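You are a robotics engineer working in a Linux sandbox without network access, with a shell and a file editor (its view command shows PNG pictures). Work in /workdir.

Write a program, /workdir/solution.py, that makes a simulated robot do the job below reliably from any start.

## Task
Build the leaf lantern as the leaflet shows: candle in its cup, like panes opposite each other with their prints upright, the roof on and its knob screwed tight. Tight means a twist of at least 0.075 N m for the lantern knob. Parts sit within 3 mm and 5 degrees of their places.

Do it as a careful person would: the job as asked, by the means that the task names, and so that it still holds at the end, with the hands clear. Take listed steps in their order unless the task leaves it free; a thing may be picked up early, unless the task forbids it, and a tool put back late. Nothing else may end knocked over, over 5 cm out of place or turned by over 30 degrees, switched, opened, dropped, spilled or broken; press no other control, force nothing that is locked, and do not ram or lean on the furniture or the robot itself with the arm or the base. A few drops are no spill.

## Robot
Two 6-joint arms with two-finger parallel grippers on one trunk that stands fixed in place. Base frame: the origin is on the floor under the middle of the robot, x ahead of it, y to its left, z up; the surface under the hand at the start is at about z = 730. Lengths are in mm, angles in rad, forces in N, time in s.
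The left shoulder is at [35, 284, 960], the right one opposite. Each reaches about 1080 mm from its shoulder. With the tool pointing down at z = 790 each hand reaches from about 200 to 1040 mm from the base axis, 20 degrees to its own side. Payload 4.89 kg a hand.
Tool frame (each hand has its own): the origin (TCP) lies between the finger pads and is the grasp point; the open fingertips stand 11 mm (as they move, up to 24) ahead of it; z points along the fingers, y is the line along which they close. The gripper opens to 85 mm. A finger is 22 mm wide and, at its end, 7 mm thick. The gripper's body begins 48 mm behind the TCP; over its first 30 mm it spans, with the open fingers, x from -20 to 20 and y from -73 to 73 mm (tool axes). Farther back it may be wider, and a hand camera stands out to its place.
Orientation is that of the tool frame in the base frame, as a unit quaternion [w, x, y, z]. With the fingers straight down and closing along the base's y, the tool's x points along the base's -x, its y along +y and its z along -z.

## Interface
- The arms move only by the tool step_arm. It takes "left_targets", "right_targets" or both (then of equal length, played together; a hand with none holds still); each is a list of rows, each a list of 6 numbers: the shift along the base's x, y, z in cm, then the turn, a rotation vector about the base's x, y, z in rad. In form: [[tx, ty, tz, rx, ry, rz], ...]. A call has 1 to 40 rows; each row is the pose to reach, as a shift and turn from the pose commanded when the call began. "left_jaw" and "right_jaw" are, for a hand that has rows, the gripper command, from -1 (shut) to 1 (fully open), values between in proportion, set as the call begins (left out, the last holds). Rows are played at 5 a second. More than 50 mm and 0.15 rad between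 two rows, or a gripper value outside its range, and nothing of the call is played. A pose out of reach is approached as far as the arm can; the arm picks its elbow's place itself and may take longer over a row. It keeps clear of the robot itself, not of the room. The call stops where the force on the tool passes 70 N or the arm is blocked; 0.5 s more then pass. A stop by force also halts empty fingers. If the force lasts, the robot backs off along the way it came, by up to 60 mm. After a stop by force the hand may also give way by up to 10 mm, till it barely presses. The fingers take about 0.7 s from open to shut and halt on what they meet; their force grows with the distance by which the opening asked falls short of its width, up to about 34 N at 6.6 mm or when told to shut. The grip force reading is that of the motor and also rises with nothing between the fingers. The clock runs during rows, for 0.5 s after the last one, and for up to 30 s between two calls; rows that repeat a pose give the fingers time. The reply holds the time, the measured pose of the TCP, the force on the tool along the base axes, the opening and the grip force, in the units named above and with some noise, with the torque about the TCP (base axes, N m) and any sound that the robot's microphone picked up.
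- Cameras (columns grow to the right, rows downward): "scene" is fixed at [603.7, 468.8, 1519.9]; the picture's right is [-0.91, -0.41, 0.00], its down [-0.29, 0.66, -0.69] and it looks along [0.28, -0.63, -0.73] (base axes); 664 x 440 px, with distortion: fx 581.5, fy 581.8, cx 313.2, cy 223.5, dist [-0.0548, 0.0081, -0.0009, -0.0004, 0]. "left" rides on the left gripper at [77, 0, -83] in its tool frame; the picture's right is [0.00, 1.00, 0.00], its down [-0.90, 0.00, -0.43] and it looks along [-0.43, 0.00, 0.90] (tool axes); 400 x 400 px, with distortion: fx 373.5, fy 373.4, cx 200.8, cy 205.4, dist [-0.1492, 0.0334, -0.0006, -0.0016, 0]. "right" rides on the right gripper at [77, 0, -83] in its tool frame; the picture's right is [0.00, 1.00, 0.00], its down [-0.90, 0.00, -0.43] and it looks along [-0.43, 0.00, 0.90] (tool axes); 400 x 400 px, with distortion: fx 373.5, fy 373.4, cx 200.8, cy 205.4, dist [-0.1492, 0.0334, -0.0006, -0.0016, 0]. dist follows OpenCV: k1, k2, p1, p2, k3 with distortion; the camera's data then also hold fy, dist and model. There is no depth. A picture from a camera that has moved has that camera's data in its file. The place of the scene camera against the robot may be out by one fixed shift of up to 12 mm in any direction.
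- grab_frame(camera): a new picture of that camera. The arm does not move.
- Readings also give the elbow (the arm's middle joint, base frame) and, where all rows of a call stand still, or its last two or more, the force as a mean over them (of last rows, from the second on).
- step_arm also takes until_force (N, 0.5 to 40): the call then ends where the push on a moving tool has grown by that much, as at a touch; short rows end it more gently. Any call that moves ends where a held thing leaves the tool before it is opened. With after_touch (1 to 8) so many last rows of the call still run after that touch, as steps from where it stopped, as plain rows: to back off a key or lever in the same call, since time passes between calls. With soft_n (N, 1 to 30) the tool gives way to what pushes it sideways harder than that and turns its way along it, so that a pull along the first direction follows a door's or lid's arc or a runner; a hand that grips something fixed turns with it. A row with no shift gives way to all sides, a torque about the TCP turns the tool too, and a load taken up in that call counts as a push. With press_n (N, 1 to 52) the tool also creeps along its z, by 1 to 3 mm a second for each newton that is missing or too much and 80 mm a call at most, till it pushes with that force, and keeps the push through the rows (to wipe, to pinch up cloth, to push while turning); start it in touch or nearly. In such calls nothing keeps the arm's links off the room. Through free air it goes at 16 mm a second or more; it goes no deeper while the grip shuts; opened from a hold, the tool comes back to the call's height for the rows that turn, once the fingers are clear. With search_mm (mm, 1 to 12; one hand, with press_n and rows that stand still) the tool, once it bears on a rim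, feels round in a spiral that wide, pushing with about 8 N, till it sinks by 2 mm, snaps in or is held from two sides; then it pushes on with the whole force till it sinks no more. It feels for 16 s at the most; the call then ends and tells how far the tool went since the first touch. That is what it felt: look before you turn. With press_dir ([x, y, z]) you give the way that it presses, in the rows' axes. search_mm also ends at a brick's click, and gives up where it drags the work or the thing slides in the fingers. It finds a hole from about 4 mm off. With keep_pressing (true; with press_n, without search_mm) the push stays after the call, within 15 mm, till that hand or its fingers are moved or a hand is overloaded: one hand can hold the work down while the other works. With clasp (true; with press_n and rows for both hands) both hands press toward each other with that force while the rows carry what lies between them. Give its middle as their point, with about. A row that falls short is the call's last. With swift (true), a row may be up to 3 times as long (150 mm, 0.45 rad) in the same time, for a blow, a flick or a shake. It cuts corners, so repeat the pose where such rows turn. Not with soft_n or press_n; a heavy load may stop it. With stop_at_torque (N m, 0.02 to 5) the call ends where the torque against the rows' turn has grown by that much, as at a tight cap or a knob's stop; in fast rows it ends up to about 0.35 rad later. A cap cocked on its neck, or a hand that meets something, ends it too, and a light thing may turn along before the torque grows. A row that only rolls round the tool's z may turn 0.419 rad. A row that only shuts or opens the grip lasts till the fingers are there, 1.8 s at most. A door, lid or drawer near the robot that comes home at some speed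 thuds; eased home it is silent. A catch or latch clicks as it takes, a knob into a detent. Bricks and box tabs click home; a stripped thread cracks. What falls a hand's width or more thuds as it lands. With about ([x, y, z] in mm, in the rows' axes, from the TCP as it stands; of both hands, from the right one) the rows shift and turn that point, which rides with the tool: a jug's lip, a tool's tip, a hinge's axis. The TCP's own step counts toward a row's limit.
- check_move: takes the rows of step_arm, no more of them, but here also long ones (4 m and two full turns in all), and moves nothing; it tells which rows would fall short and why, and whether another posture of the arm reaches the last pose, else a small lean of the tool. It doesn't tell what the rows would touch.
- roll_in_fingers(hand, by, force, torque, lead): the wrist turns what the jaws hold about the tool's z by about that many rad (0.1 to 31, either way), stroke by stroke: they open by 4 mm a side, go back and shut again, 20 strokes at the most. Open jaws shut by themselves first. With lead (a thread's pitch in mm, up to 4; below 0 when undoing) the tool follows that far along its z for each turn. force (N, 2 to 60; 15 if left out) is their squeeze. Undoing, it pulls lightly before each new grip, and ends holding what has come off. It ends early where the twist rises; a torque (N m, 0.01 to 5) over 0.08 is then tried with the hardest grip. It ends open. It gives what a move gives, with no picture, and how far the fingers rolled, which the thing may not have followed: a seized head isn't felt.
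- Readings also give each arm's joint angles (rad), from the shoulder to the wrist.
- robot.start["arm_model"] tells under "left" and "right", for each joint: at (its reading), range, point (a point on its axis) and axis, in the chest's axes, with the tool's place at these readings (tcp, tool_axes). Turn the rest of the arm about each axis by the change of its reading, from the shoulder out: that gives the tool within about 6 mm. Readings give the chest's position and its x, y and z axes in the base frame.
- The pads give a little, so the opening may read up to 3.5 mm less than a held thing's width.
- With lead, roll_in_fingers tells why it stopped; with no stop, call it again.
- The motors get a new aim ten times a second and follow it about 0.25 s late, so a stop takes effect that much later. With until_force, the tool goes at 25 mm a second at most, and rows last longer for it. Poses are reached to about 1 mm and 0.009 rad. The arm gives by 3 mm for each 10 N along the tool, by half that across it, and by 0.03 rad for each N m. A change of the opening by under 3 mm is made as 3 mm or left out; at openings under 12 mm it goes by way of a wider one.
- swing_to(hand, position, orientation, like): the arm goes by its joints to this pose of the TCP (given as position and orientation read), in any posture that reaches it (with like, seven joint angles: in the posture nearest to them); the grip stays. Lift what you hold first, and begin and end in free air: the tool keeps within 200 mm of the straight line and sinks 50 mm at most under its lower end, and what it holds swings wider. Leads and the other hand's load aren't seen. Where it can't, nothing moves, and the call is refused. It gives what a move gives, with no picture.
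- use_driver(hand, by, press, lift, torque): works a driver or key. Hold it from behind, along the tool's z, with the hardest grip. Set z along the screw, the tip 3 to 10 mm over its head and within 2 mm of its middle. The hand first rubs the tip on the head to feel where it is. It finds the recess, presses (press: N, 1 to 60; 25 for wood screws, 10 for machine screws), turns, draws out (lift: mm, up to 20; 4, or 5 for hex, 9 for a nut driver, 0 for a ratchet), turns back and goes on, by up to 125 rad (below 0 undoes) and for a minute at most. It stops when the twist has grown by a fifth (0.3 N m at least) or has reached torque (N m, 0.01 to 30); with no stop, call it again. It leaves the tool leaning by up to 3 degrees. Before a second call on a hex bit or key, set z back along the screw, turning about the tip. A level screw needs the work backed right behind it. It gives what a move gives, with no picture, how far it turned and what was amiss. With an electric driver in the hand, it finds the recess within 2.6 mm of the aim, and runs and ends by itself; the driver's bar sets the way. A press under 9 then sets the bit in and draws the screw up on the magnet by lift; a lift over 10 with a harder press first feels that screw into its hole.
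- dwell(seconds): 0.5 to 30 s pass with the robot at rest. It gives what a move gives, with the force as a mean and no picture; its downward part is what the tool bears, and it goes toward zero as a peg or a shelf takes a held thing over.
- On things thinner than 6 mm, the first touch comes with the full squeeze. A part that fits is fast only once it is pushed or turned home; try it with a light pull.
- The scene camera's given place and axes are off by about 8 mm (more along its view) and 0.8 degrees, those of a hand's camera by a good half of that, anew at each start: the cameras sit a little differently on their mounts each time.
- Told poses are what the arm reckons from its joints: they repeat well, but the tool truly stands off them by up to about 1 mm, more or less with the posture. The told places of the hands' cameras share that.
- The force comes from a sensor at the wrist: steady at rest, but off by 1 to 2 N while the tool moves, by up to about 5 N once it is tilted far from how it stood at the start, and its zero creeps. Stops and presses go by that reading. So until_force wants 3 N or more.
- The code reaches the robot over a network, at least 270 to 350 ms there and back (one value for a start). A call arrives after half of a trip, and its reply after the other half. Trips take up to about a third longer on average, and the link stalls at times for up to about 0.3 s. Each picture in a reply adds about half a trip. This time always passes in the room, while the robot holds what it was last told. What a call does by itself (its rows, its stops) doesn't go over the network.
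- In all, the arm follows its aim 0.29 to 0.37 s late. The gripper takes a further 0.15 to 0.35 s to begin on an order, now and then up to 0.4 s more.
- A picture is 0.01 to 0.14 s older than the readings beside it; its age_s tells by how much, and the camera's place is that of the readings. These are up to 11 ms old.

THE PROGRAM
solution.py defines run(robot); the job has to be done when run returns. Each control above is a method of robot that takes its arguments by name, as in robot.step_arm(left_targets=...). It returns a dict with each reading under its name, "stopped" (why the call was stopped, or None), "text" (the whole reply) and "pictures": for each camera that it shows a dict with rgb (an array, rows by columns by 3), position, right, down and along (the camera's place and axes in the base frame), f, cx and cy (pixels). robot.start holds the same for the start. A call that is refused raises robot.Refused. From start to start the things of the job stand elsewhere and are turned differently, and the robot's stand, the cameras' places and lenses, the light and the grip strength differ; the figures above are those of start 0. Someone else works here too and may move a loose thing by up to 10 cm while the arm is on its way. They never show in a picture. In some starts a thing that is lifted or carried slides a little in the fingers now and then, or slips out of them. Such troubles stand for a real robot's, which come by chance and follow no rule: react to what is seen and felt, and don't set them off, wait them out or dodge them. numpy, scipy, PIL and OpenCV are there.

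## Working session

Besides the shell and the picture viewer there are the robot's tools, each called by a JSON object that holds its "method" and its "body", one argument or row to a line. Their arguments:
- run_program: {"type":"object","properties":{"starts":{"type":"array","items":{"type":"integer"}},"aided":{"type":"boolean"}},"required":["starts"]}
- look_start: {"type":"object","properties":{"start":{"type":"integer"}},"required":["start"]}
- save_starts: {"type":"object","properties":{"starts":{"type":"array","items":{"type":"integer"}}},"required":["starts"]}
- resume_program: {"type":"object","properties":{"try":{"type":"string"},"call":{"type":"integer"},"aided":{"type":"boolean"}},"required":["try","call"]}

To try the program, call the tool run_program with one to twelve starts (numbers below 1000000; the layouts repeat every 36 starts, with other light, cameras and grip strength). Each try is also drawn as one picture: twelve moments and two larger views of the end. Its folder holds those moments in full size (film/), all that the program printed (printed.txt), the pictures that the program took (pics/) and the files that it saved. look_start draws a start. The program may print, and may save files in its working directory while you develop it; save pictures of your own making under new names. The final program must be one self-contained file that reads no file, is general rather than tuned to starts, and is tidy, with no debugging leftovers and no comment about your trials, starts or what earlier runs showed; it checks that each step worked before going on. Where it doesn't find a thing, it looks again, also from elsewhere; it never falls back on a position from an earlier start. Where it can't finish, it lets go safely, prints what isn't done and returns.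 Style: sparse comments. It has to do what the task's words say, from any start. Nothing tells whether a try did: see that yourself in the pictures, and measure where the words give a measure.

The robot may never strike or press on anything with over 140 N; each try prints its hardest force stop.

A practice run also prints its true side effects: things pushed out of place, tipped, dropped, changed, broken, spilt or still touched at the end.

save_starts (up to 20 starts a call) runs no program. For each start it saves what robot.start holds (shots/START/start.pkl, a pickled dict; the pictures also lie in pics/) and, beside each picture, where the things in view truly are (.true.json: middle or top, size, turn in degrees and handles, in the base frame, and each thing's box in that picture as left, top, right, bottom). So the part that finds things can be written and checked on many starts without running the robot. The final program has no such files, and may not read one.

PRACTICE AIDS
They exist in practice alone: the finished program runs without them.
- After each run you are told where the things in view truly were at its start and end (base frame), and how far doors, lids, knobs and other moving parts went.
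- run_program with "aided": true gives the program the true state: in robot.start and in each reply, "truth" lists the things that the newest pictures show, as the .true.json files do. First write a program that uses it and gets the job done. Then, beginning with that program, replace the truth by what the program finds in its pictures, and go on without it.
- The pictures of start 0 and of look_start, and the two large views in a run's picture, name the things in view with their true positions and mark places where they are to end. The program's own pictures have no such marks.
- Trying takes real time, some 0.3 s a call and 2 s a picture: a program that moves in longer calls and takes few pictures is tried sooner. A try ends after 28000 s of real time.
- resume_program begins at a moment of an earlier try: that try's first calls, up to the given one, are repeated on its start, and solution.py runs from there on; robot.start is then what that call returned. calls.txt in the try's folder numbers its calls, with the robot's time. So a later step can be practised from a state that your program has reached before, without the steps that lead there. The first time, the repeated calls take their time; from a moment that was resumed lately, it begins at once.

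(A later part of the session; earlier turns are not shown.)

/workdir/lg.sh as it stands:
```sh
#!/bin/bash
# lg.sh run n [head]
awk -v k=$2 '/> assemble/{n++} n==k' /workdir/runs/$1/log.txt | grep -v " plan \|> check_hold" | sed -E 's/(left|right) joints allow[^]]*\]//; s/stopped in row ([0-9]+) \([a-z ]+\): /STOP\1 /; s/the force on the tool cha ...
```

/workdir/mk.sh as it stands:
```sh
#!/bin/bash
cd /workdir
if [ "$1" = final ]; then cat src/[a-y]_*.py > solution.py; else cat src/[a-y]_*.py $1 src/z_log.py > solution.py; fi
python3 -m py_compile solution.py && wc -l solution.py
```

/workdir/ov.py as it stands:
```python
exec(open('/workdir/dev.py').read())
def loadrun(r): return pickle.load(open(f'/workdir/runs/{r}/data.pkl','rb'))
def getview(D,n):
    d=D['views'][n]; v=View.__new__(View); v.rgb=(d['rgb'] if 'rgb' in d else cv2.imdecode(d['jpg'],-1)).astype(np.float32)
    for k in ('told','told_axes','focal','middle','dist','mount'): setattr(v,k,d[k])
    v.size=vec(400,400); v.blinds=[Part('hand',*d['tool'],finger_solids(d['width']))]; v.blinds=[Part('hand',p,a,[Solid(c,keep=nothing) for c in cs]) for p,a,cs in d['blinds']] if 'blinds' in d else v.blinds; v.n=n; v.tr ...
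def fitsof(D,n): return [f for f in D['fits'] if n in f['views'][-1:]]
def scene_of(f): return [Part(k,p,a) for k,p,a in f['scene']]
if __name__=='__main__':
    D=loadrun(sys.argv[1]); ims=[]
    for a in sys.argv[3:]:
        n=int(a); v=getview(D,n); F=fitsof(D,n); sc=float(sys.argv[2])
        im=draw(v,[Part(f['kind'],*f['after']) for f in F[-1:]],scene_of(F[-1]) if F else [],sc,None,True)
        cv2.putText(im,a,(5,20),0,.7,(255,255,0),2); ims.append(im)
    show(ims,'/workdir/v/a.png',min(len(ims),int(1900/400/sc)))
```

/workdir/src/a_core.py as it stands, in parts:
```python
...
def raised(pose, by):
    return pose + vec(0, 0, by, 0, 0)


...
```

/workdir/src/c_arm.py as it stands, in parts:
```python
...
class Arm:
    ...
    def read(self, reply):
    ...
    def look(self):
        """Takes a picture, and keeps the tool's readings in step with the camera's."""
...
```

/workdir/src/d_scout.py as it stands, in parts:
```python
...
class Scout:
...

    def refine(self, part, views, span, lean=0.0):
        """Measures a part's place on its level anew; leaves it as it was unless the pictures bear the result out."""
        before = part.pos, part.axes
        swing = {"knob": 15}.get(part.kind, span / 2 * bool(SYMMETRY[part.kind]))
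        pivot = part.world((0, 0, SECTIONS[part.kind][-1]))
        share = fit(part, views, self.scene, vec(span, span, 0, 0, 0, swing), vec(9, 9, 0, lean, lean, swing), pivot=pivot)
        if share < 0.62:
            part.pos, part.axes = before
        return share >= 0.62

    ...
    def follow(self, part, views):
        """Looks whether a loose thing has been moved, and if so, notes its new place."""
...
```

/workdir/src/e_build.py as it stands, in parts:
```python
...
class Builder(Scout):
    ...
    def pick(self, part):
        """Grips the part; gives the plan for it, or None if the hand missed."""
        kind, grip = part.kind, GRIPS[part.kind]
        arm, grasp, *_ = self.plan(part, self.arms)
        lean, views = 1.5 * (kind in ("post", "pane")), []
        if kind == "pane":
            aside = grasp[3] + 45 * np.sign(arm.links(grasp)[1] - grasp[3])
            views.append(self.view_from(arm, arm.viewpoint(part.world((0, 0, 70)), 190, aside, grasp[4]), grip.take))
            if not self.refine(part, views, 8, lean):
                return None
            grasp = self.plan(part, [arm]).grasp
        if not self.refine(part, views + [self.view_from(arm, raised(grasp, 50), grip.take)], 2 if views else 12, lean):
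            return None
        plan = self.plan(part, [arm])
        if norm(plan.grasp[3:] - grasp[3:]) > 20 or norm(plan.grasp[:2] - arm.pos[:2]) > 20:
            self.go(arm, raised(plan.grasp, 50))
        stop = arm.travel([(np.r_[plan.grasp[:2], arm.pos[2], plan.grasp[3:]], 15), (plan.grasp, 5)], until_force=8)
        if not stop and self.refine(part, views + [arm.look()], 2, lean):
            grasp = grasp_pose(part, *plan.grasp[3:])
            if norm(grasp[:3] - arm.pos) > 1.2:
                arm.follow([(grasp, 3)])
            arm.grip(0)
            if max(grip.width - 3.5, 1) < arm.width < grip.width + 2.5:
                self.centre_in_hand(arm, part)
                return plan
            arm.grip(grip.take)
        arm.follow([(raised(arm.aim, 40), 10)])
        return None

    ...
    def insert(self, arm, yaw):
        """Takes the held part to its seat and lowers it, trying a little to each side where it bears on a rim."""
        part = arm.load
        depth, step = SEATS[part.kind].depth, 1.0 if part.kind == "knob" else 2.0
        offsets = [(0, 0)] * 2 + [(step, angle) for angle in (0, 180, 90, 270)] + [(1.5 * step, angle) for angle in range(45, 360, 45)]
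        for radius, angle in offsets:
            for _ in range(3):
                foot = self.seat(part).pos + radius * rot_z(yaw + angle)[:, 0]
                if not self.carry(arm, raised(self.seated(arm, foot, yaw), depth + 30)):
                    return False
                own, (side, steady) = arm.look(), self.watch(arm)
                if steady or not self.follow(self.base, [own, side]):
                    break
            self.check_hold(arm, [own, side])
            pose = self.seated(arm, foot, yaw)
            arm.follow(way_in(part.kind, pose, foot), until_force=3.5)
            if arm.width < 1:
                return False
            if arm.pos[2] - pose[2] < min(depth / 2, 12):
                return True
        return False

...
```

View /workdir/runs/023_start19/film.png

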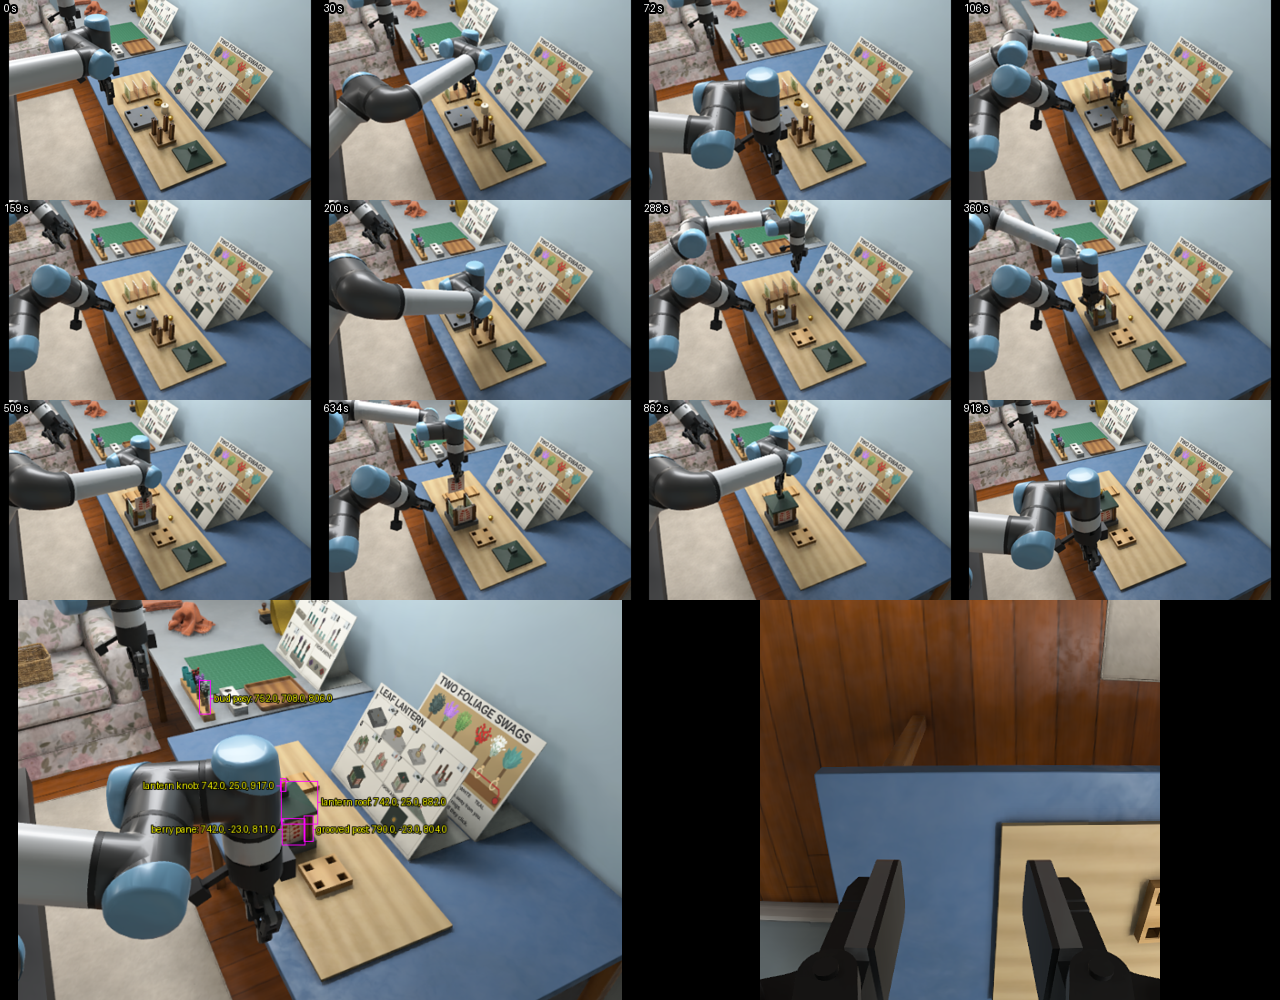

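```bash
cd /workdir && ./lg.sh 023_start19 9 60 220 | grep -v "    err"
```

```text
> assemble ['pane@[791.2, 209.4, 741.2]']
> pick ['pane@[791.2, 209.4, 741.2]']
  #169 t369 l n10 {'left_jaw': -0.48} [799.3, 197.9, 907.6] F [0.5, -0.0, -0.5] T [0.02, 0.05, 0.03] w 21.9 
  #170 pic left
    fit pane v [170] share 0.97 pos [793.58, 209.09, 741.24] moved [2.4, -0.27, 0.09] rot [-0.53, -1.89, -0.3] yaw 89.9 lean [-2.8, 0.1]
  #171 t373 l n10 {'left_jaw': -0.48} [793.9, 207.7, 867.9] F [0.7, -0.4, -0.9] T [0.03, 0.14, 0.03] w 21.9 
  #172 pic left
    fit pane v [170, 172] share 0.97 pos [793.44, 209.03, 741.25] moved [-0.14, -0.06, 0.0] rot [0.02, -0.03, 0.15] yaw 90.1 lean [-2.9, 0.1]
  #173 t377 l n15 {'until_force': 8} [793.5, 207.5, 818.2] F [0.8, -0.3, -0.8] T [0.0, 0.13, 0.03] w 21.9 
  #174 pic left
    fit pane v [170, 174] share 0.93 pos [793.35, 209.13, 741.25] moved [-0.09, 0.11, 0.01] rot [0.11, -0.07, 0.08] yaw 90.2 lean [-2.9, 0.0]
  #175 t380 l n4 {'left_jaw': -1.0} [793.2, 207.6, 818.3] F [-0.1, -0.6, -0.2] T [0.03, 0.21, 0.07] w 2.7 
  #176 pic left
    TRUE berry pane off [-0.7, -0.5, 0.0] tilt 1 mine 0.3 yaw 0.1
    fit pane v [176] share 0.99 pos [793.25, 209.25, 741.11] moved [-0.0, -0.07, -0.0] rot [-0.0, 0.0, 0.06] yaw 90.0 lean [0.3, -0.0]
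< pick ['left', [793.44, 209.03, 817.09, -89.9, 0.0], [[0.0, 0.0, 75.85], [[1.0, -0.0, 0.0], [0.0, -1.0, -0.05], [0.0, 0.05, -1.0]]], -0.12, [743.11, -23.88, 842.98, -0.02, -0.12], True]
> insert ['left', -0.02]
> carry ['left', [742.73, -23.87, 965.51, -0.08, 0.29]]
  #177 t387 l n27  [742.3, -25.5, 966.5] F [0.2, 0.1, -0.9] T [-0.03, 0.01, 0.02] w 2.7 
< carry True
  #178 pic left
    TRUE berry pane off [-2.0, -0.0, -0.2] tilt 0 mine 0.1 yaw 0.0
> watch ['left']
  #179 pic right
    fit base v [179] share 0.97 pos [742.38, 22.68, 741.14] moved [-0.59, -1.44, -0.0] rot [0.0, -0.0, -0.04] yaw -0.1 lean [-0.0, -0.0]
< watch ['.', True]
    fit pane v [178, 179] share 0.75 pos [741.61, -25.85, 889.04] moved [-0.44, -0.96, 11.72] rot [0.0, 0.16, 0.08] yaw -179.9 lean [0.0, -0.1]
    fit pane v [178, 179] share 0.81 pos [740.77, -26.16, 889.75] moved [-0.84, -0.31, 0.71] rot [0.0, -0.09, 0.02] yaw -179.9 lean [-0.0, -0.1]
< check_hold [0.75, 0.0, 0.81]
  #180 t395 l n30 {'until_force': 3.5} [739.0, -25.4, 918.1] F [0.7, -0.4, -0.2] T [0.05, 0.07, 0.03] w 2.7 
  #181 t400 l n29 {'until_force': 3.5} [742.7, -24.6, 851.7] F [0.7, -0.1, -0.7] T [0.13, 0.02, 0.0] w 2.7 STOP19 force by as much as was asked; the commanded pose now lies on the row's line, as far along as the tool got
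< insert True
  #182 t402 l n4 {'left_jaw': -0.67} [742.3, -25.6, 852.9] F [0.6, -0.4, -0.5] T [0.01, 0.07, 0.02] w 14.1 
  #183 pic left
  #184 t405 l n8  [742.1, -25.3, 907.6] F [0.0, -0.4, -0.9] T [0.06, 0.01, 0.03] w 14.1 
  #185 pic left
> verify ['left', 'pane@[742.4, -24.0, 774.5]', ['.', '.']]
> watch ['left']
  #186 pic right
    fit base v [186] share 0.91 pos [742.38, 22.9, 741.14] moved [-0.59, -1.22, -0.0] rot [-0.0, -0.0, -0.02] yaw -0.0 lean [-0.0, 0.0]
< watch ['.', True]
    fit pane v [183, 185, 186] share 0.96 pos [742.14, -25.37, 774.13] moved [-0.81, -1.49, 7.0] rot [0.31, -0.09, -0.49] yaw -0.5 lean [-0.1, -0.3]
< verify False
> find_again ['pane@[742.1, -25.4, 774.1]', ['pane@[791.2, 209.4, 741.2]', 'pane@[742.9, -23.9, 767.1]']]
  #187 t411 l n18 {'left_jaw': 1.0} [521.4, 431.0, 1050.7] F [-0.7, -0.0, -0.1] T [0.04, -0.07, 0.02] w 85.2 
  #188 t414 r n12 {'right_jaw': 1.0} [672.0, -105.2, 1141.1] F [-0.4, -0.2, 0.3] T [0.05, -0.02, -0.01] w 84.9 
  #189 pic right
  #190 t417 r n7 {'right_jaw': 1.0} [752.3, -205.4, 1141.2] F [-0.4, -0.4, -0.1] T [-0.05, -0.02, 0.01] w 84.9 
  #191 pic right
  #192 t421 r n13 {'right_jaw': 1.0} [518.8, -429.2, 1049.9] F [-0.4, -0.4, -0.4] T [0.0, 0.04, 0.01] w 84.9 
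```

```bash
cd /workdir && ./lg.sh 023_start2 12 30 200 | grep -v "    err"; echo; ./lg.sh 023_start25 11 30 200 | grep -v "    err"
```

```text
> assemble ['knob@[876.1, 7.4, 740.6]']
> pick ['knob@[876.1, 7.4, 740.6]']
  #223 t486 r n11 {'right_jaw': -0.01} [874.6, 7.0, 832.2] F [-0.2, -0.4, -0.3] T [0.08, -0.06, 0.01] w 41.6 
  #224 pic right
    fit knob v [224] share 0.86 pos [876.31, 7.87, 740.58] moved [0.21, 0.43, -0.0] rot [-0.0, -0.0, -1.21] yaw -1.2 lean [-0.0, 0.0]
  #225 t491 r n17 {'until_force': 8} [874.2, 6.8, 771.0] F [-1.0, 0.0, 0.4] T [0.02, -0.14, -0.01] w 41.6 
  #226 pic right
    fit knob v [226] share 0.05 pos [875.86, 8.67, 740.58] moved [-0.46, 0.8, 0.0] rot [0.0, 0.0, 0.78] yaw -0.4 lean [-0.0, 0.0]
  #227 t494 r n7  [874.1, 6.6, 810.8] F [-0.3, 0.6, -1.6] T [-0.13, -0.1, -0.06] w 41.6 
< pick None
> find_again ['knob@[876.3, 7.9, 740.6]', ['knob@[876.1, 7.4, 740.6]', 'knob@[741.3, 75.4, 908.6]']]
  #228 t498 l n12 {'left_jaw': 1.0} [520.8, 429.8, 1050.4] F [-0.6, -0.0, 0.1] T [-0.03, -0.12, -0.01] w 85.2 
  #229 t502 r n16 {'right_jaw': 1.0} [671.6, -55.0, 1140.7] F [-0.7, -0.2, -0.4] T [0.02, -0.03, 0.01] w 85.2 
  #230 pic right
  #231 t504 r n7 {'right_jaw': 1.0} [751.9, -155.2, 1140.4] F [-0.6, -0.1, -0.4] T [-0.09, -0.07, -0.01] w 85.2 
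  #232 pic right
  #233 t509 r n14 {'right_jaw': 1.0} [520.1, -430.1, 1050.1] F [-0.7, -0.4, -0.3] T [0.01, -0.05, 0.02] w 85.2 
  #234 t512 l n11 {'left_jaw': 1.0} [671.2, 205.2, 1141.1] F [-0.7, -0.4, 0.3] T [-0.02, -0.09, -0.01] w 85.2 
  #235 pic left
  #236 t515 l n7 {'left_jaw': 1.0} [752.3, 304.2, 1140.7] F [0.0, 0.2, 0.3] T [-0.03, -0.05, 0.0] w 85.2 
  #237 pic left

> assemble ['roof@[852.6, -291.2, 740.6]']
> pick ['roof@[852.6, -291.2, 740.6]']
  #208 t473 l n15 {'left_jaw': 1.0} [491.8, 274.5, 1111.0] F [-3.2, -2.1, 0.6] T [0.3, -0.21, 0.31] w 85.1 
  #209 t478 r n16 {'right_jaw': 0.18} [852.3, -290.8, 850.5] F [-0.1, 0.5, -0.0] T [-0.15, -0.11, 0.01] w 50.2 
  #210 pic right
    fit roof v [210] share 0.92 pos [852.95, -290.9, 740.65] moved [0.39, 0.27, 0.0] rot [0.0, -0.0, 0.04] yaw -0.1 lean [-0.0, 0.0]
  #211 t482 r n14 {'until_force': 8} [852.7, -289.5, 800.4] F [0.0, 0.3, 0.2] T [-0.05, -0.03, 0.03] w 50.2 
  #212 pic right
    fit roof v [212] share 0.57 pos [852.78, -290.91, 740.65] moved [-0.16, -0.01, 0.0] rot [0.0, -0.0, -0.02] yaw -0.1 lean [-0.0, 0.0]
  #213 t485 r n7  [853.1, -289.3, 840.7] F [-0.1, 0.2, -0.4] T [-0.03, -0.05, 0.02] w 50.2 
< pick None
> find_again ['roof@[852.9, -290.9, 740.6]', ['roof@[852.6, -291.2, 740.6]', 'roof@[742.8, 24.2, 850.6]']]
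  #214 t489 l n12 {'left_jaw': 1.0} [519.4, 430.3, 1050.3] F [-0.5, -1.0, -0.6] T [0.14, -0.01, 0.02] w 85.1 
  #215 t493 r n14 {'right_jaw': 1.0} [671.7, -105.3, 1140.4] F [-0.2, 0.2, -0.2] T [-0.03, -0.02, 0.01] w 85.1 
  #216 pic right
  #217 t496 r n7 {'right_jaw': 1.0} [752.7, -204.7, 1140.8] F [-0.1, 0.3, 0.1] T [-0.11, -0.08, -0.01] w 85.1 
  #218 pic right
  #219 t500 r n13 {'right_jaw': 1.0} [519.2, -428.8, 1050.2] F [-0.4, 0.0, -0.1] T [-0.06, 0.0, 0.0] w 85.1 
  #220 t504 l n13 {'left_jaw': 1.0} [671.9, 155.8, 1140.9] F [-0.6, -0.3, -0.5] T [-0.02, -0.03, 0.01] w 85.1 
  #221 pic left
  #222 t507 l n7 {'left_jaw': 1.0} [752.1, 254.8, 1140.8] F [-0.2, -0.2, -0.6] T [0.06, -0.04, 0.02] w 85.1 
```

```bash
cd /workdir && python3 ov.py 023_start19 1.55 178 179 183 185 186 212; ./lg.sh 023_start19 9 200 220 | grep -v "    err\|fit pane v \[[0-9]*, [0-9]*, [0-9]*, [0-9]*\]" | tail -n +62 | tail -50
```

```text
    fit knob v [189, 191, 194, 196] share 0.99 pos [877.26, -43.59, 741.14] moved [-0.14, -0.04, -0.0] rot [0.0, -0.0, -2.85] yaw -2.9 lean [-0.0, -0.0]
< follow True
  #197 t434 l n14 {'left_jaw': 1.0} [774.4, 161.3, 940.2] F [0.3, -0.4, -1.4] T [0.07, 0.03, 0.07] w 85.2 
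  #198 pic left
  #199 t438 l n14 {'left_jaw': 1.0} [781.7, 211.0, 948.0] F [0.0, -0.5, -0.4] T [0.09, 0.03, 0.02] w 85.2 
  #200 pic left
  #201 t441 l n9 {'left_jaw': 1.0} [692.5, 228.0, 912.9] F [2.0, 2.0, -0.7] T [-0.26, 0.24, -0.1] w 85.2 
  #202 pic left
  #203 t446 l n17 {'left_jaw': 1.0} [800.3, 260.8, 940.4] F [0.9, 0.1, 0.3] T [-0.05, 0.14, -0.02] w 85.2 
  #204 pic left
> identify ['pane', ['.', '.', '.', '.'], [790.46, 209.05, 784.99], ['pane@[791.2, 209.4, 741.2]', 'pane@[742.9, -23.9, 767.1]'], ['roof@[852.7, -290.8, 741.1]', 'cup@[743.0, 24.1, 767.1]', 'candle@[743.0, 24.1, 774.1]',
< identify None
  #205 t456 l n18 {'left_jaw': 1.0} [520.3, 429.7, 1051.4] F [-0.1, -0.6, -1.0] T [0.03, 0.06, 0.01] w 85.2 
  #206 t460 r n17 {'right_jaw': 1.0} [724.4, 25.0, 965.5] F [-0.4, -0.1, 0.0] T [0.01, -0.09, 0.02] w 84.9 
  #207 pic right
  #208 t464 r n14 {'right_jaw': 1.0} [732.1, -23.6, 973.0] F [-0.2, -0.3, 0.2] T [0.05, 0.03, -0.02] w 84.9 
  #209 pic right
  #210 t468 r n9 {'right_jaw': 1.0} [643.0, -40.6, 938.7] F [0.4, -1.2, -0.3] T [0.13, 0.02, 0.05] w 84.9 
  #211 pic right
  #212 t473 r n17 {'right_jaw': 1.0} [750.5, -74.5, 965.1] F [-0.3, -0.7, -0.4] T [0.12, 0.02, -0.02] w 84.9 
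  #213 pic right
> identify ['pane', ['.', '.', '.', '.'], [742.95, -23.88, 810.99], ['pane@[791.2, 209.4, 741.2]', 'pane@[742.9, -23.9, 767.1]'], ['roof@[852.7, -290.8, 741.1]', 'cup@[743.0, 24.1, 767.1]', 'candle@[743.0, 24.1, 774.1]',
< identify pane@[745.6, -25.3, 774.8]
< find_again None
> pick ['pane@[745.6, -25.3, 774.8]']
  #214 t482 l n12 {'left_jaw': 1.0} [492.9, 273.6, 1112.8] F [2.3, 2.2, -0.2] T [-0.39, 0.2, -0.28] w 85.2 
  #215 t485 r n12 {'right_jaw': -0.48} [754.2, -15.5, 941.0] F [0.2, -0.8, -0.6] T [0.11, 0.06, -0.01] w 22.8 
  #216 pic right
    fit pane v [216] share 0.92 pos [742.63, -25.46, 774.77] moved [-2.95, -0.14, 0.02] rot [-0.23, -0.86, -0.09] yaw -0.8 lean [-1.2, -0.2]
  #217 t488 r n10 {'right_jaw': -0.48} [742.1, -25.0, 900.7] F [-0.4, 0.2, -0.3] T [0.01, -0.09, 0.01] w 22.8 
  #218 pic right
    fit pane v [216, 218] share 0.91 pos [742.13, -25.42, 774.76] moved [-0.5, 0.04, -0.01] rot [0.04, 0.63, 0.22] yaw -0.6 lean [-0.6, -0.2]
  #219 t493 r n14 {'until_force': 8} [741.3, -24.6, 850.9] F [-0.2, -0.3, -0.2] T [0.04, -0.06, -0.01] w 22.8 
  #220 pic right
    fit pane v [216, 220] share 0.92 pos [741.38, -25.4, 774.75] moved [-0.75, 0.02, -0.0] rot [-0.02, 0.49, 0.04] yaw -0.5 lean [-0.1, -0.2]
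  #221 t496 r n4 {'right_jaw': -1.0} [741.3, -24.4, 850.9] F [-0.3, 0.1, -0.1] T [0.1, -0.03, -0.02] w 2.7 
  #222 pic right
    TRUE berry pane off [-1.3, 1.1, -0.6] tilt 0 mine 0.2 yaw -0.6
    fit pane v [222] share 1.00 pos [741.33, -25.11, 774.8] moved [-0.0, 0.1, -0.0] rot [0.0, 0.01, -0.03] yaw -0.5 lean [-0.1, 0.2]
< pick ['right', [742.13, -25.42, 850.6, -0.57, 0.0], [[0.0, 0.0, 75.85], [[-1.0, 0.0, 0.01], [-0.0, 1.0, -0.0], [-0.01, -0.0, -1.0]]], -0.58, [743.72, -23.88, 842.98, -0.02, -0.58], True]Traceback (most recent call last):
  File "/workdir/ov.py", line 12, in <module>
    n=int(a); v=getview(D,n); F=fitsof(D,n); sc=float(sys.argv[2])
                ~~~~~~~^^^^^
  File "/workdir/ov.py", line 4, in getview
    d=D['views'][n]; v=View.__new__(View); v.rgb=(d['rgb'] if 'rgb' in d else cv2.imdecode(d['jpg'],-1)).astype(np.float32)
      ~~~~~~~~~~^^^
KeyError: 212
```

View /workdir/v/a.png

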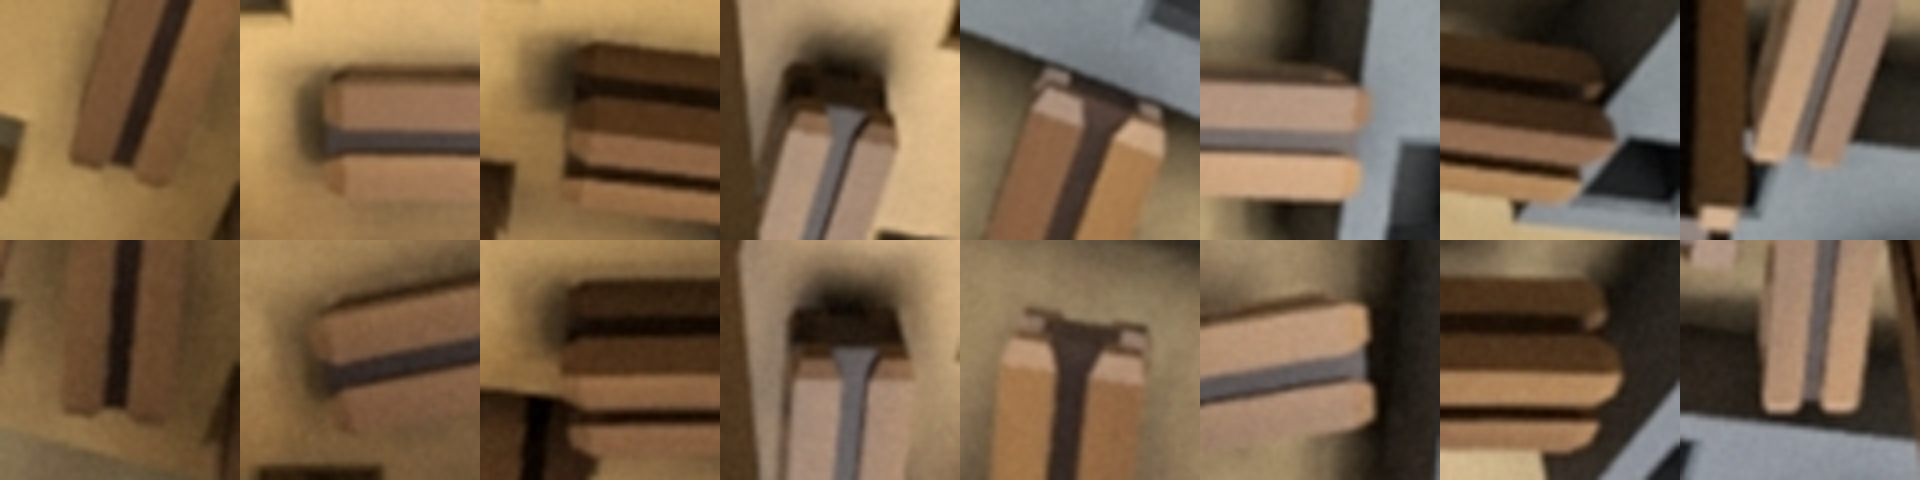

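```bash
cd /workdir && python3 ov.py 023_start19 1.55 178 179 183 185 186 211; ./lg.sh 023_start19 9 200 220 | grep -v "    err\|fit pane v \[[0-9]*, [0-9]*, [0-9]*, [0-9]*\]" | tail -n 22;  for k in 7 8; do ./lg.sh 023_start19 $k 200 220 | grep -v "    err" | tail -n 19; done
```

```text
  #211 pic right
  #212 t473 r n17 {'right_jaw': 1.0} [750.5, -74.5, 965.1] F [-0.3, -0.7, -0.4] T [0.12, 0.02, -0.02] w 84.9 
  #213 pic right
> identify ['pane', ['.', '.', '.', '.'], [742.95, -23.88, 810.99], ['pane@[791.2, 209.4, 741.2]', 'pane@[742.9, -23.9, 767.1]'], ['roof@[852.7, -290.8, 741.1]', 'cup@[743.0, 24.1, 767.1]', 'candle@[743.0, 24.1, 774.1]',
< identify pane@[745.6, -25.3, 774.8]
< find_again None
> pick ['pane@[745.6, -25.3, 774.8]']
  #214 t482 l n12 {'left_jaw': 1.0} [492.9, 273.6, 1112.8] F [2.3, 2.2, -0.2] T [-0.39, 0.2, -0.28] w 85.2 
  #215 t485 r n12 {'right_jaw': -0.48} [754.2, -15.5, 941.0] F [0.2, -0.8, -0.6] T [0.11, 0.06, -0.01] w 22.8 
  #216 pic right
    fit pane v [216] share 0.92 pos [742.63, -25.46, 774.77] moved [-2.95, -0.14, 0.02] rot [-0.23, -0.86, -0.09] yaw -0.8 lean [-1.2, -0.2]
  #217 t488 r n10 {'right_jaw': -0.48} [742.1, -25.0, 900.7] F [-0.4, 0.2, -0.3] T [0.01, -0.09, 0.01] w 22.8 
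  #218 pic right
    fit pane v [216, 218] share 0.91 pos [742.13, -25.42, 774.76] moved [-0.5, 0.04, -0.01] rot [0.04, 0.63, 0.22] yaw -0.6 lean [-0.6, -0.2]
  #219 t493 r n14 {'until_force': 8} [741.3, -24.6, 850.9] F [-0.2, -0.3, -0.2] T [0.04, -0.06, -0.01] w 22.8 
  #220 pic right
    fit pane v [216, 220] share 0.92 pos [741.38, -25.4, 774.75] moved [-0.75, 0.02, -0.0] rot [-0.02, 0.49, 0.04] yaw -0.5 lean [-0.1, -0.2]
  #221 t496 r n4 {'right_jaw': -1.0} [741.3, -24.4, 850.9] F [-0.3, 0.1, -0.1] T [0.1, -0.03, -0.02] w 2.7 
  #222 pic right
    TRUE berry pane off [-1.3, 1.1, -0.6] tilt 0 mine 0.2 yaw -0.6
    fit pane v [222] share 1.00 pos [741.33, -25.11, 774.8] moved [-0.0, 0.1, -0.0] rot [0.0, 0.01, -0.03] yaw -0.5 lean [-0.1, 0.2]
< pick ['right', [742.13, -25.42, 850.6, -0.57, 0.0], [[0.0, 0.0, 75.85], [[-1.0, 0.0, 0.01], [-0.0, 1.0, -0.0], [-0.01, -0.0, -1.0]]], -0.58, [743.72, -23.88, 842.98, -0.02, -0.58], True]
< watch ['.', True]
    fit pane v [142, 143] share 0.96 pos [791.79, 24.93, 889.95] moved [-0.13, 0.14, 12.51] rot [0.08, 0.01, -0.05] yaw 89.8 lean [-0.3, -0.1]
    fit pane v [142, 143] share 0.95 pos [791.75, 24.95, 889.98] moved [-0.04, 0.03, 0.03] rot [0.01, 0.0, -0.05] yaw 89.8 lean [-0.3, -0.1]
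< check_hold [0.96, 0.0, 0.95]
  #144 t313 l n30 {'until_force': 3.5} [790.1, 27.8, 917.9] F [1.0, -0.7, -1.2] T [0.07, 0.12, 0.02] w 2.7 
  #145 t319 l n29 {'until_force': 3.5} [790.8, 24.5, 844.0] F [0.8, -0.3, -0.5] T [0.02, 0.07, 0.02] w 2.7 STOP26 force by as much as was asked; the commanded pose now lies on the row's line, as far along as the tool got
< insert True
  #146 t321 l n4 {'left_jaw': -0.67} [790.8, 24.6, 844.0] F [0.9, -0.4, -0.8] T [0.06, 0.08, 0.03] w 14.1 
  #147 pic left
  #148 t324 l n8  [790.5, 24.4, 898.8] F [0.1, -0.6, -0.6] T [0.06, 0.0, 0.02] w 14.1 
  #149 pic left
> verify ['left', 'pane@[791.8, 25.0, 766.9]', ['.', '.']]
> watch ['left']
  #150 pic right
    fit base v [150] share 0.98 pos [742.24, 22.71, 741.14] moved [-0.73, -1.41, -0.0] rot [-0.0, -0.0, -0.07] yaw -0.1 lean [-0.0, 0.0]
< watch ['.', True]
    fit pane v [147, 149, 150] share 0.87 pos [791.08, 24.23, 767.14] moved [0.11, 0.13, 0.0] rot [-0.54, 0.14, -0.12] yaw 89.9 lean [0.1, 0.5]
< verify True
< assemble None
< watch ['.', True]
    fit pane v [160, 161] share 0.88 pos [695.24, 24.01, 890.54] moved [-0.09, 0.33, 12.75] rot [0.17, -0.0, -0.06] yaw 90.3 lean [0.1, -0.2]
    fit pane v [160, 161] share 0.89 pos [695.2, 24.08, 890.59] moved [-0.04, 0.07, 0.05] rot [0.03, -0.0, -0.05] yaw 90.2 lean [0.1, -0.2]
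< check_hold [0.88, 0.0, 0.89]
  #162 t354 l n30 {'until_force': 3.5} [695.1, 25.6, 918.3] F [0.1, -0.2, -0.6] T [0.01, 0.0, 0.02] w 2.7 
  #163 t360 l n29 {'until_force': 3.5} [694.6, 22.2, 844.1] F [-0.1, -0.6, 0.1] T [0.08, -0.02, 0.04] w 2.7 STOP25 force by as much as was asked; the commanded pose now lies on the row's line, as far along as the tool go
< insert True
  #164 t362 l n4 {'left_jaw': -0.67} [694.6, 22.1, 844.1] F [0.2, -0.4, -0.2] T [0.04, -0.01, 0.03] w 14.1 
  #165 pic left
  #166 t365 l n8  [694.7, 22.2, 899.1] F [0.0, -0.3, -0.7] T [0.08, 0.02, 0.01] w 14.1 
  #167 pic left
> verify ['left', 'pane@[695.3, 23.9, 767.2]', ['.', '.']]
> watch ['left']
  #168 pic right
    fit base v [168] share 0.95 pos [742.32, 22.73, 741.14] moved [-0.65, -1.39, -0.0] rot [0.0, 0.0, -0.03] yaw -0.1 lean [0.0, -0.0]
< watch ['.', True]
    fit pane v [165, 167, 168] share 0.85 pos [695.09, 24.59, 766.4] moved [0.12, 0.44, -0.74] rot [-0.91, 0.08, 0.21] yaw 90.2 lean [0.1, 0.9]
< verify True
< assemble None
```

View /workdir/v/a.png

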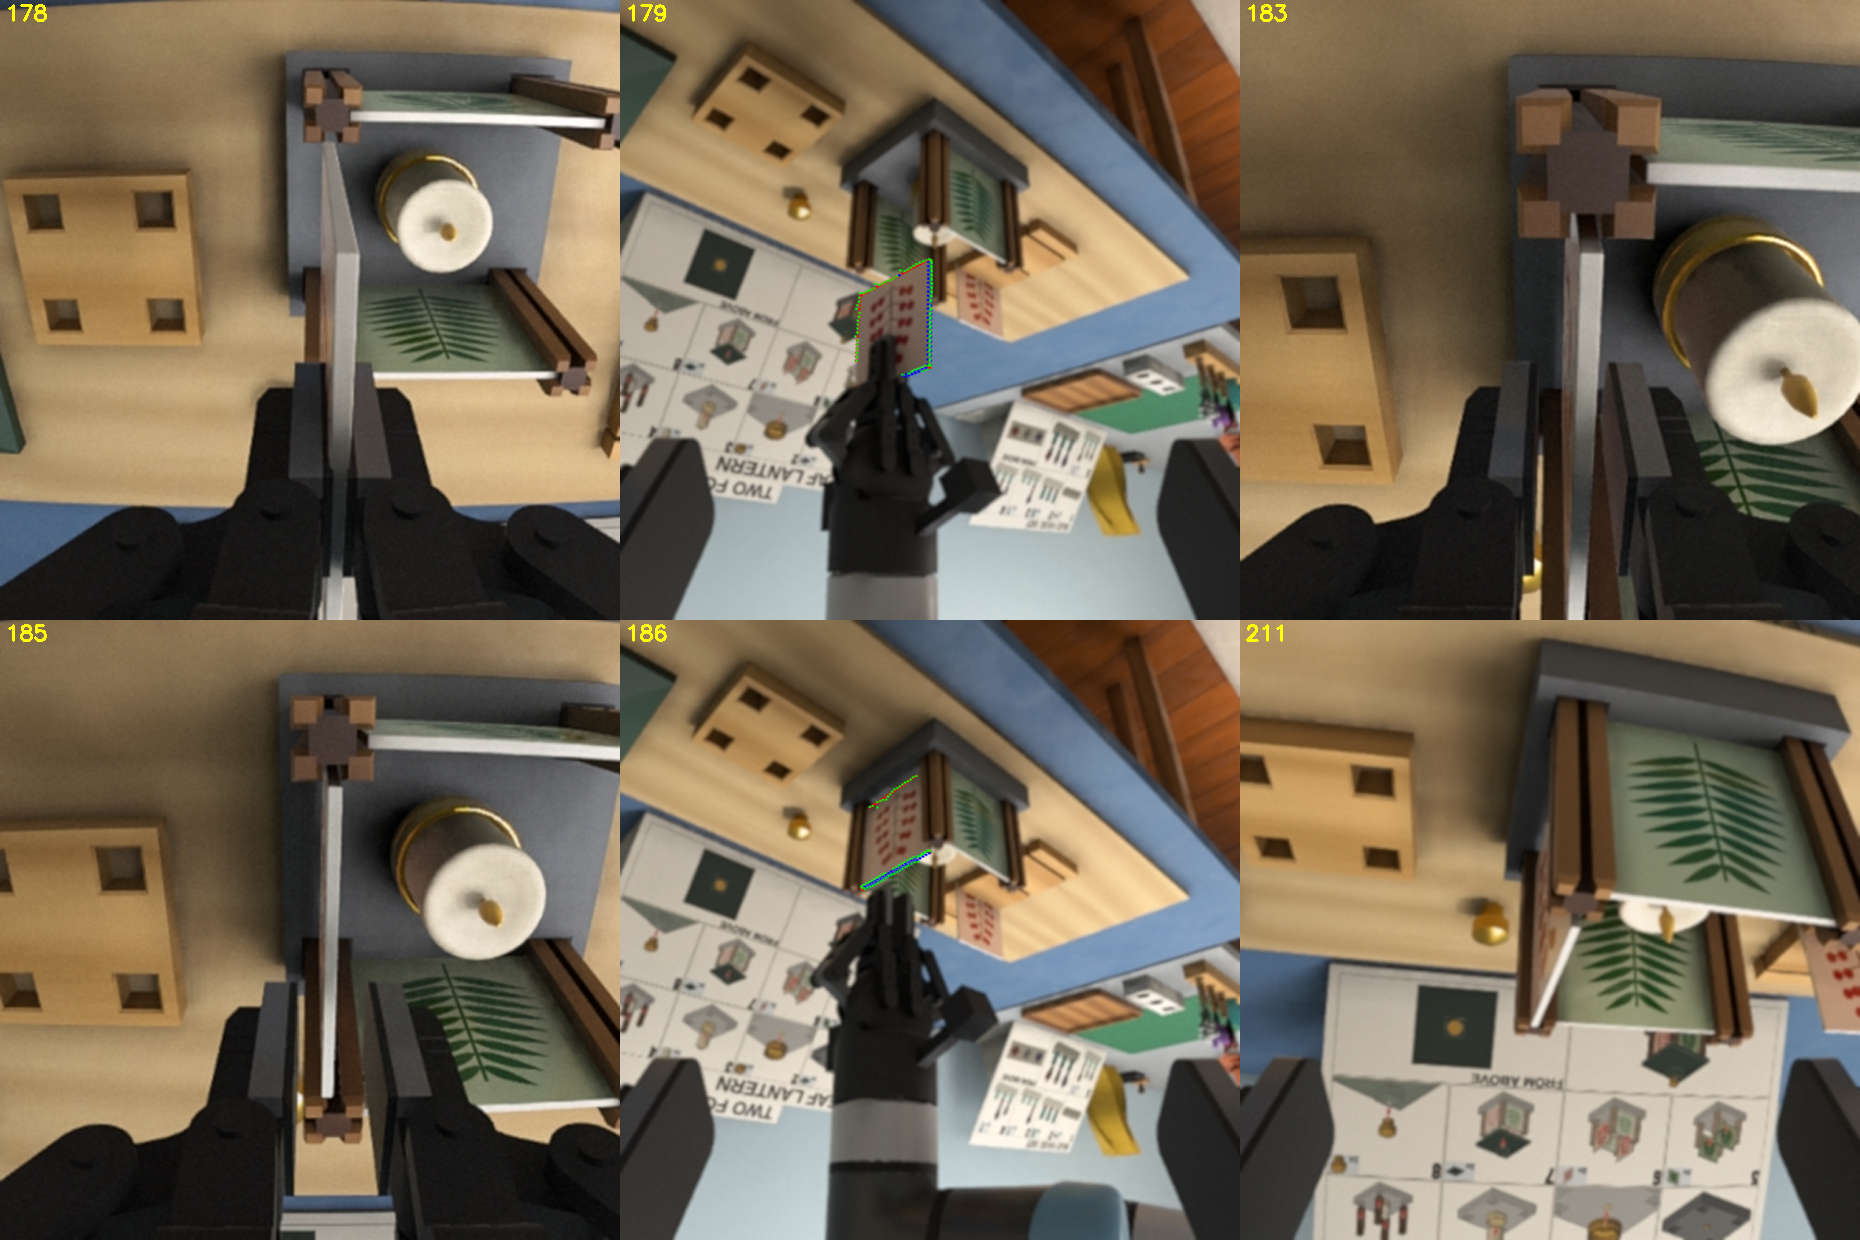

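```bash
cd /workdir && grep -n "until_force': 3.5\|^> assemble\|< verify\|^> carry" runs/023_start19/log.txt | sed -E 's/stopped in row ([0-9]+).*/STOP\1/' | tail -42 | cut -c1-170; echo; echo "all pane final heights:"; for r in runs/02[13]*; do echo -n "$r: "; awk '/^> assemble/{k=($0 ~ /pane/)} k&&/until_force.: 3.5/&&/STOP|stopped/{ match($0,/\] F/); s=substr($0,1,RSTART); n=split(s,a,","); printf "%s ", a[n]}' $r/log.txt; echo; done
```

```text
350:< verify True
352:> assemble ['post@[812.7, -110.7, 741.1]']
373:> carry ['right', [694.64, -24.18, 895.61, -0.08, 0.7]]
387:  #126 t274 r n30 {'until_force': 3.5} [695.0, -23.2, 847.6] F [-0.9, -0.5, 0.0] T [0.06, -0.1, 0.0] w 18.0 STOP24
401:< verify True
403:> assemble ['pane@[902.6, 208.5, 741.1]']
432:> carry ['left', [790.96, 25.29, 965.32, -90.04, 0.05]]
446:  #144 t313 l n30 {'until_force': 3.5} [790.1, 27.8, 917.9] F [1.0, -0.7, -1.2] T [0.07, 0.12, 0.02] w 2.7 
447:  #145 t319 l n29 {'until_force': 3.5} [790.8, 24.5, 844.0] F [0.8, -0.3, -0.5] T [0.02, 0.07, 0.02] w 2.7 STOP26
461:< verify True
463:> assemble ['pane@[740.4, 209.7, 741.1]']
490:> carry ['left', [694.96, 24.34, 965.33, -90.03, -0.11]]
504:  #162 t354 l n30 {'until_force': 3.5} [695.1, 25.6, 918.3] F [0.1, -0.2, -0.6] T [0.01, 0.0, 0.02] w 2.7 
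505:  #163 t360 l n29 {'until_force': 3.5} [694.6, 22.2, 844.1] F [-0.1, -0.6, 0.1] T [0.08, -0.02, 0.04] w 2.7 STOP25
519:< verify True
521:> assemble ['pane@[791.2, 209.4, 741.2]']
548:> carry ['left', [742.73, -23.87, 965.51, -0.08, 0.29]]
562:  #180 t395 l n30 {'until_force': 3.5} [739.0, -25.4, 918.1] F [0.7, -0.4, -0.2] T [0.05, 0.07, 0.03] w 2.7 
563:  #181 t400 l n29 {'until_force': 3.5} [742.7, -24.6, 851.7] F [0.7, -0.1, -0.7] T [0.13, 0.02, 0.0] w 2.7 STOP19
577:< verify False
735:> carry ['right', [743.9, -23.98, 965.25, 0.01, -0.25]]
749:  #226 t509 r n30 {'until_force': 3.5} [739.7, -22.9, 917.6] F [0.1, 0.0, -1.2] T [-0.02, 0.01, 0.0] w 2.7 
750:  #227 t515 r n29 {'until_force': 3.5} [742.9, -23.3, 843.5] F [-0.2, -0.4, 0.5] T [0.08, -0.02, 0.01] w 2.7 STOP24
764:< verify True
766:> assemble ['pane@[847.2, 209.4, 741.2]']
795:> carry ['left', [742.33, 72.09, 965.56, -0.0, 0.19]]
809:  #245 t555 l n30 {'until_force': 3.5} [738.6, 71.3, 918.6] F [0.6, -0.7, -0.4] T [0.1, 0.06, 0.04] w 2.7 
810:  #246 t559 l n29 {'until_force': 3.5} [742.1, 71.6, 851.2] F [0.6, 0.3, -2.1] T [0.11, -0.02, -0.02] w 2.7 STOP19
824:< verify False
931:> carry ['left', [742.55, 72.43, 965.4, -0.0, 0.04]]
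945:  #282 t642 l n30 {'until_force': 3.5} [740.4, 72.5, 918.4] F [0.2, -0.2, -1.1] T [0.02, 0.0, 0.04] w 2.7 
946:  #283 t648 l n29 {'until_force': 3.5} [744.2, 72.3, 844.8] F [1.0, -0.2, 0.2] T [0.07, 0.07, 0.03] w 2.7 STOP24
960:< verify True
962:> assemble ['roof@[852.7, -290.8, 741.1]']
985:> carry ['right', [744.2, 24.05, 949.05, -0.09, -0.48]]
999:  #299 t683 r n25 {'until_force': 3.5} [744.8, 25.0, 911.3] F [-0.4, -0.7, -0.7] T [0.07, -0.02, -0.02] w 30.0 STOP22
1013:< verify True
1015:> assemble ['knob@[877.5, -43.5, 741.1]']
1038:> carry ['right', [741.09, 23.59, 973.32, 14.98, 8.08]]
1052:  #315 t715 r n21 {'until_force': 3.5} [741.0, 23.8, 939.5] F [-0.6, -0.1, 0.8] T [-0.04, -0.05, -0.01] w 24.9 STOP17
1066:< verify True
1103:< verify True

all pane final heights:
runs/021_start13:  845.1]  842.7]  843.3]  843.0] 
runs/021_start23:  846.0]  842.9]  843.4]  842.6] 
runs/021_start3:  842.9]  843.7]  848.7]  843.1] 
runs/021_start8:  866.9]  858.5]  843.6]  844.0] 
runs/023_start12:  843.0]  842.1]  842.9]  843.3] 
runs/023_start19:  844.0]  844.1]  851.7]  843.5]  851.2]  844.8] 
runs/023_start2:  842.1]  864.8]  845.9]  842.4] 
runs/023_start23:  854.5]  842.3]  843.3]  842.6] 
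runs/023_start25:  843.0]  843.4]  843.2]  843.3] 
runs/023_start26:  842.4]  842.8]  861.3]  848.9]  842.3] 
```

```bash
cd /workdir && for k in cup candle post pane roof knob; do echo -n "$k last-look: "; for r in runs/02[13]*; do awk -v k=$k '/until_force.: 8/{f=1;next} f&&/pic/{f=2;next} f==2&&/fit/{ if($2==k){for(i=1;i<NF;i++) if($i=="share") print $(i+1)}; f=0}' $r/log.txt; done | sort -n | head -12 | tr '\n' ' '; echo; done; python3 ov.py 023_start25 1.5 210 212 
```

```text
cup last-look: 0.83 0.86 0.90 0.90 0.92 0.92 0.92 0.92 0.93 0.93 
candle last-look: 0.95 0.95 0.95 0.97 0.97 0.98 0.99 0.99 0.99 0.99 
post last-look: 0.82 0.83 0.84 0.84 0.85 0.85 0.85 0.85 0.85 0.85 0.85 0.86 
pane last-look: 0.82 0.83 0.84 0.86 0.88 0.91 0.91 0.92 0.92 0.92 0.92 0.93 
roof last-look: 0.57 0.63 0.67 0.67 0.68 0.70 0.71 0.71 0.72 0.73 0.77 
knob last-look: 0.05 0.92 0.93 0.94 0.94 0.97 0.97 0.99 0.99 0.99 1.00 
```

View /workdir/v/a.png

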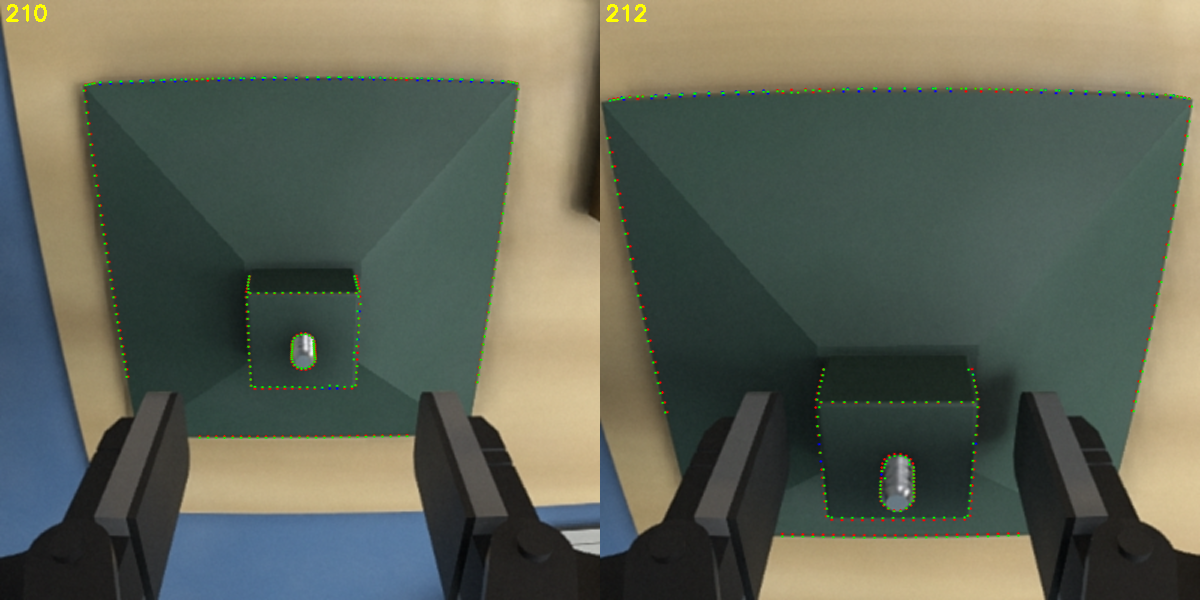

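```bash
cd /workdir && python3 - <<'EOF'
import re
p='src/d_scout.py'; s=open(p).read()
s=s.replace("def refine(self, part, views, span, lean=0.0):","def refine(self, part, views, span, lean=0.0, least=0.62):")
s=s.replace("""        if share < 0.62:
            part.pos, part.axes = before
        return share >= 0.62""","""        if share < least:
            part.pos, part.axes = before
        return share >= least""")
open(p,'w').write(s)
p='src/e_build.py'; s=open(p).read()
s=s.replace("self.refine(part, views + [arm.look()], 2, lean):","self.refine(part, views + [arm.look()], 2, lean, 0.45):")
s=s.replace("""            if arm.pos[2] - pose[2] < min(depth / 2, 12):
                return True
""","""            if arm.pos[2] - pose[2] < min(depth / 2, 25):
                if arm.pos[2] - pose[2] > 2.5:
                    arm.follow([(raised(pose, -7), 1.3)], until_force=10)
                if arm.pos[2] - pose[2] < 12:
                    return True
""")
open(p,'w').write(s)
EOF
./mk.sh src/dev_drop.py
```

```text
1415 solution.py
```

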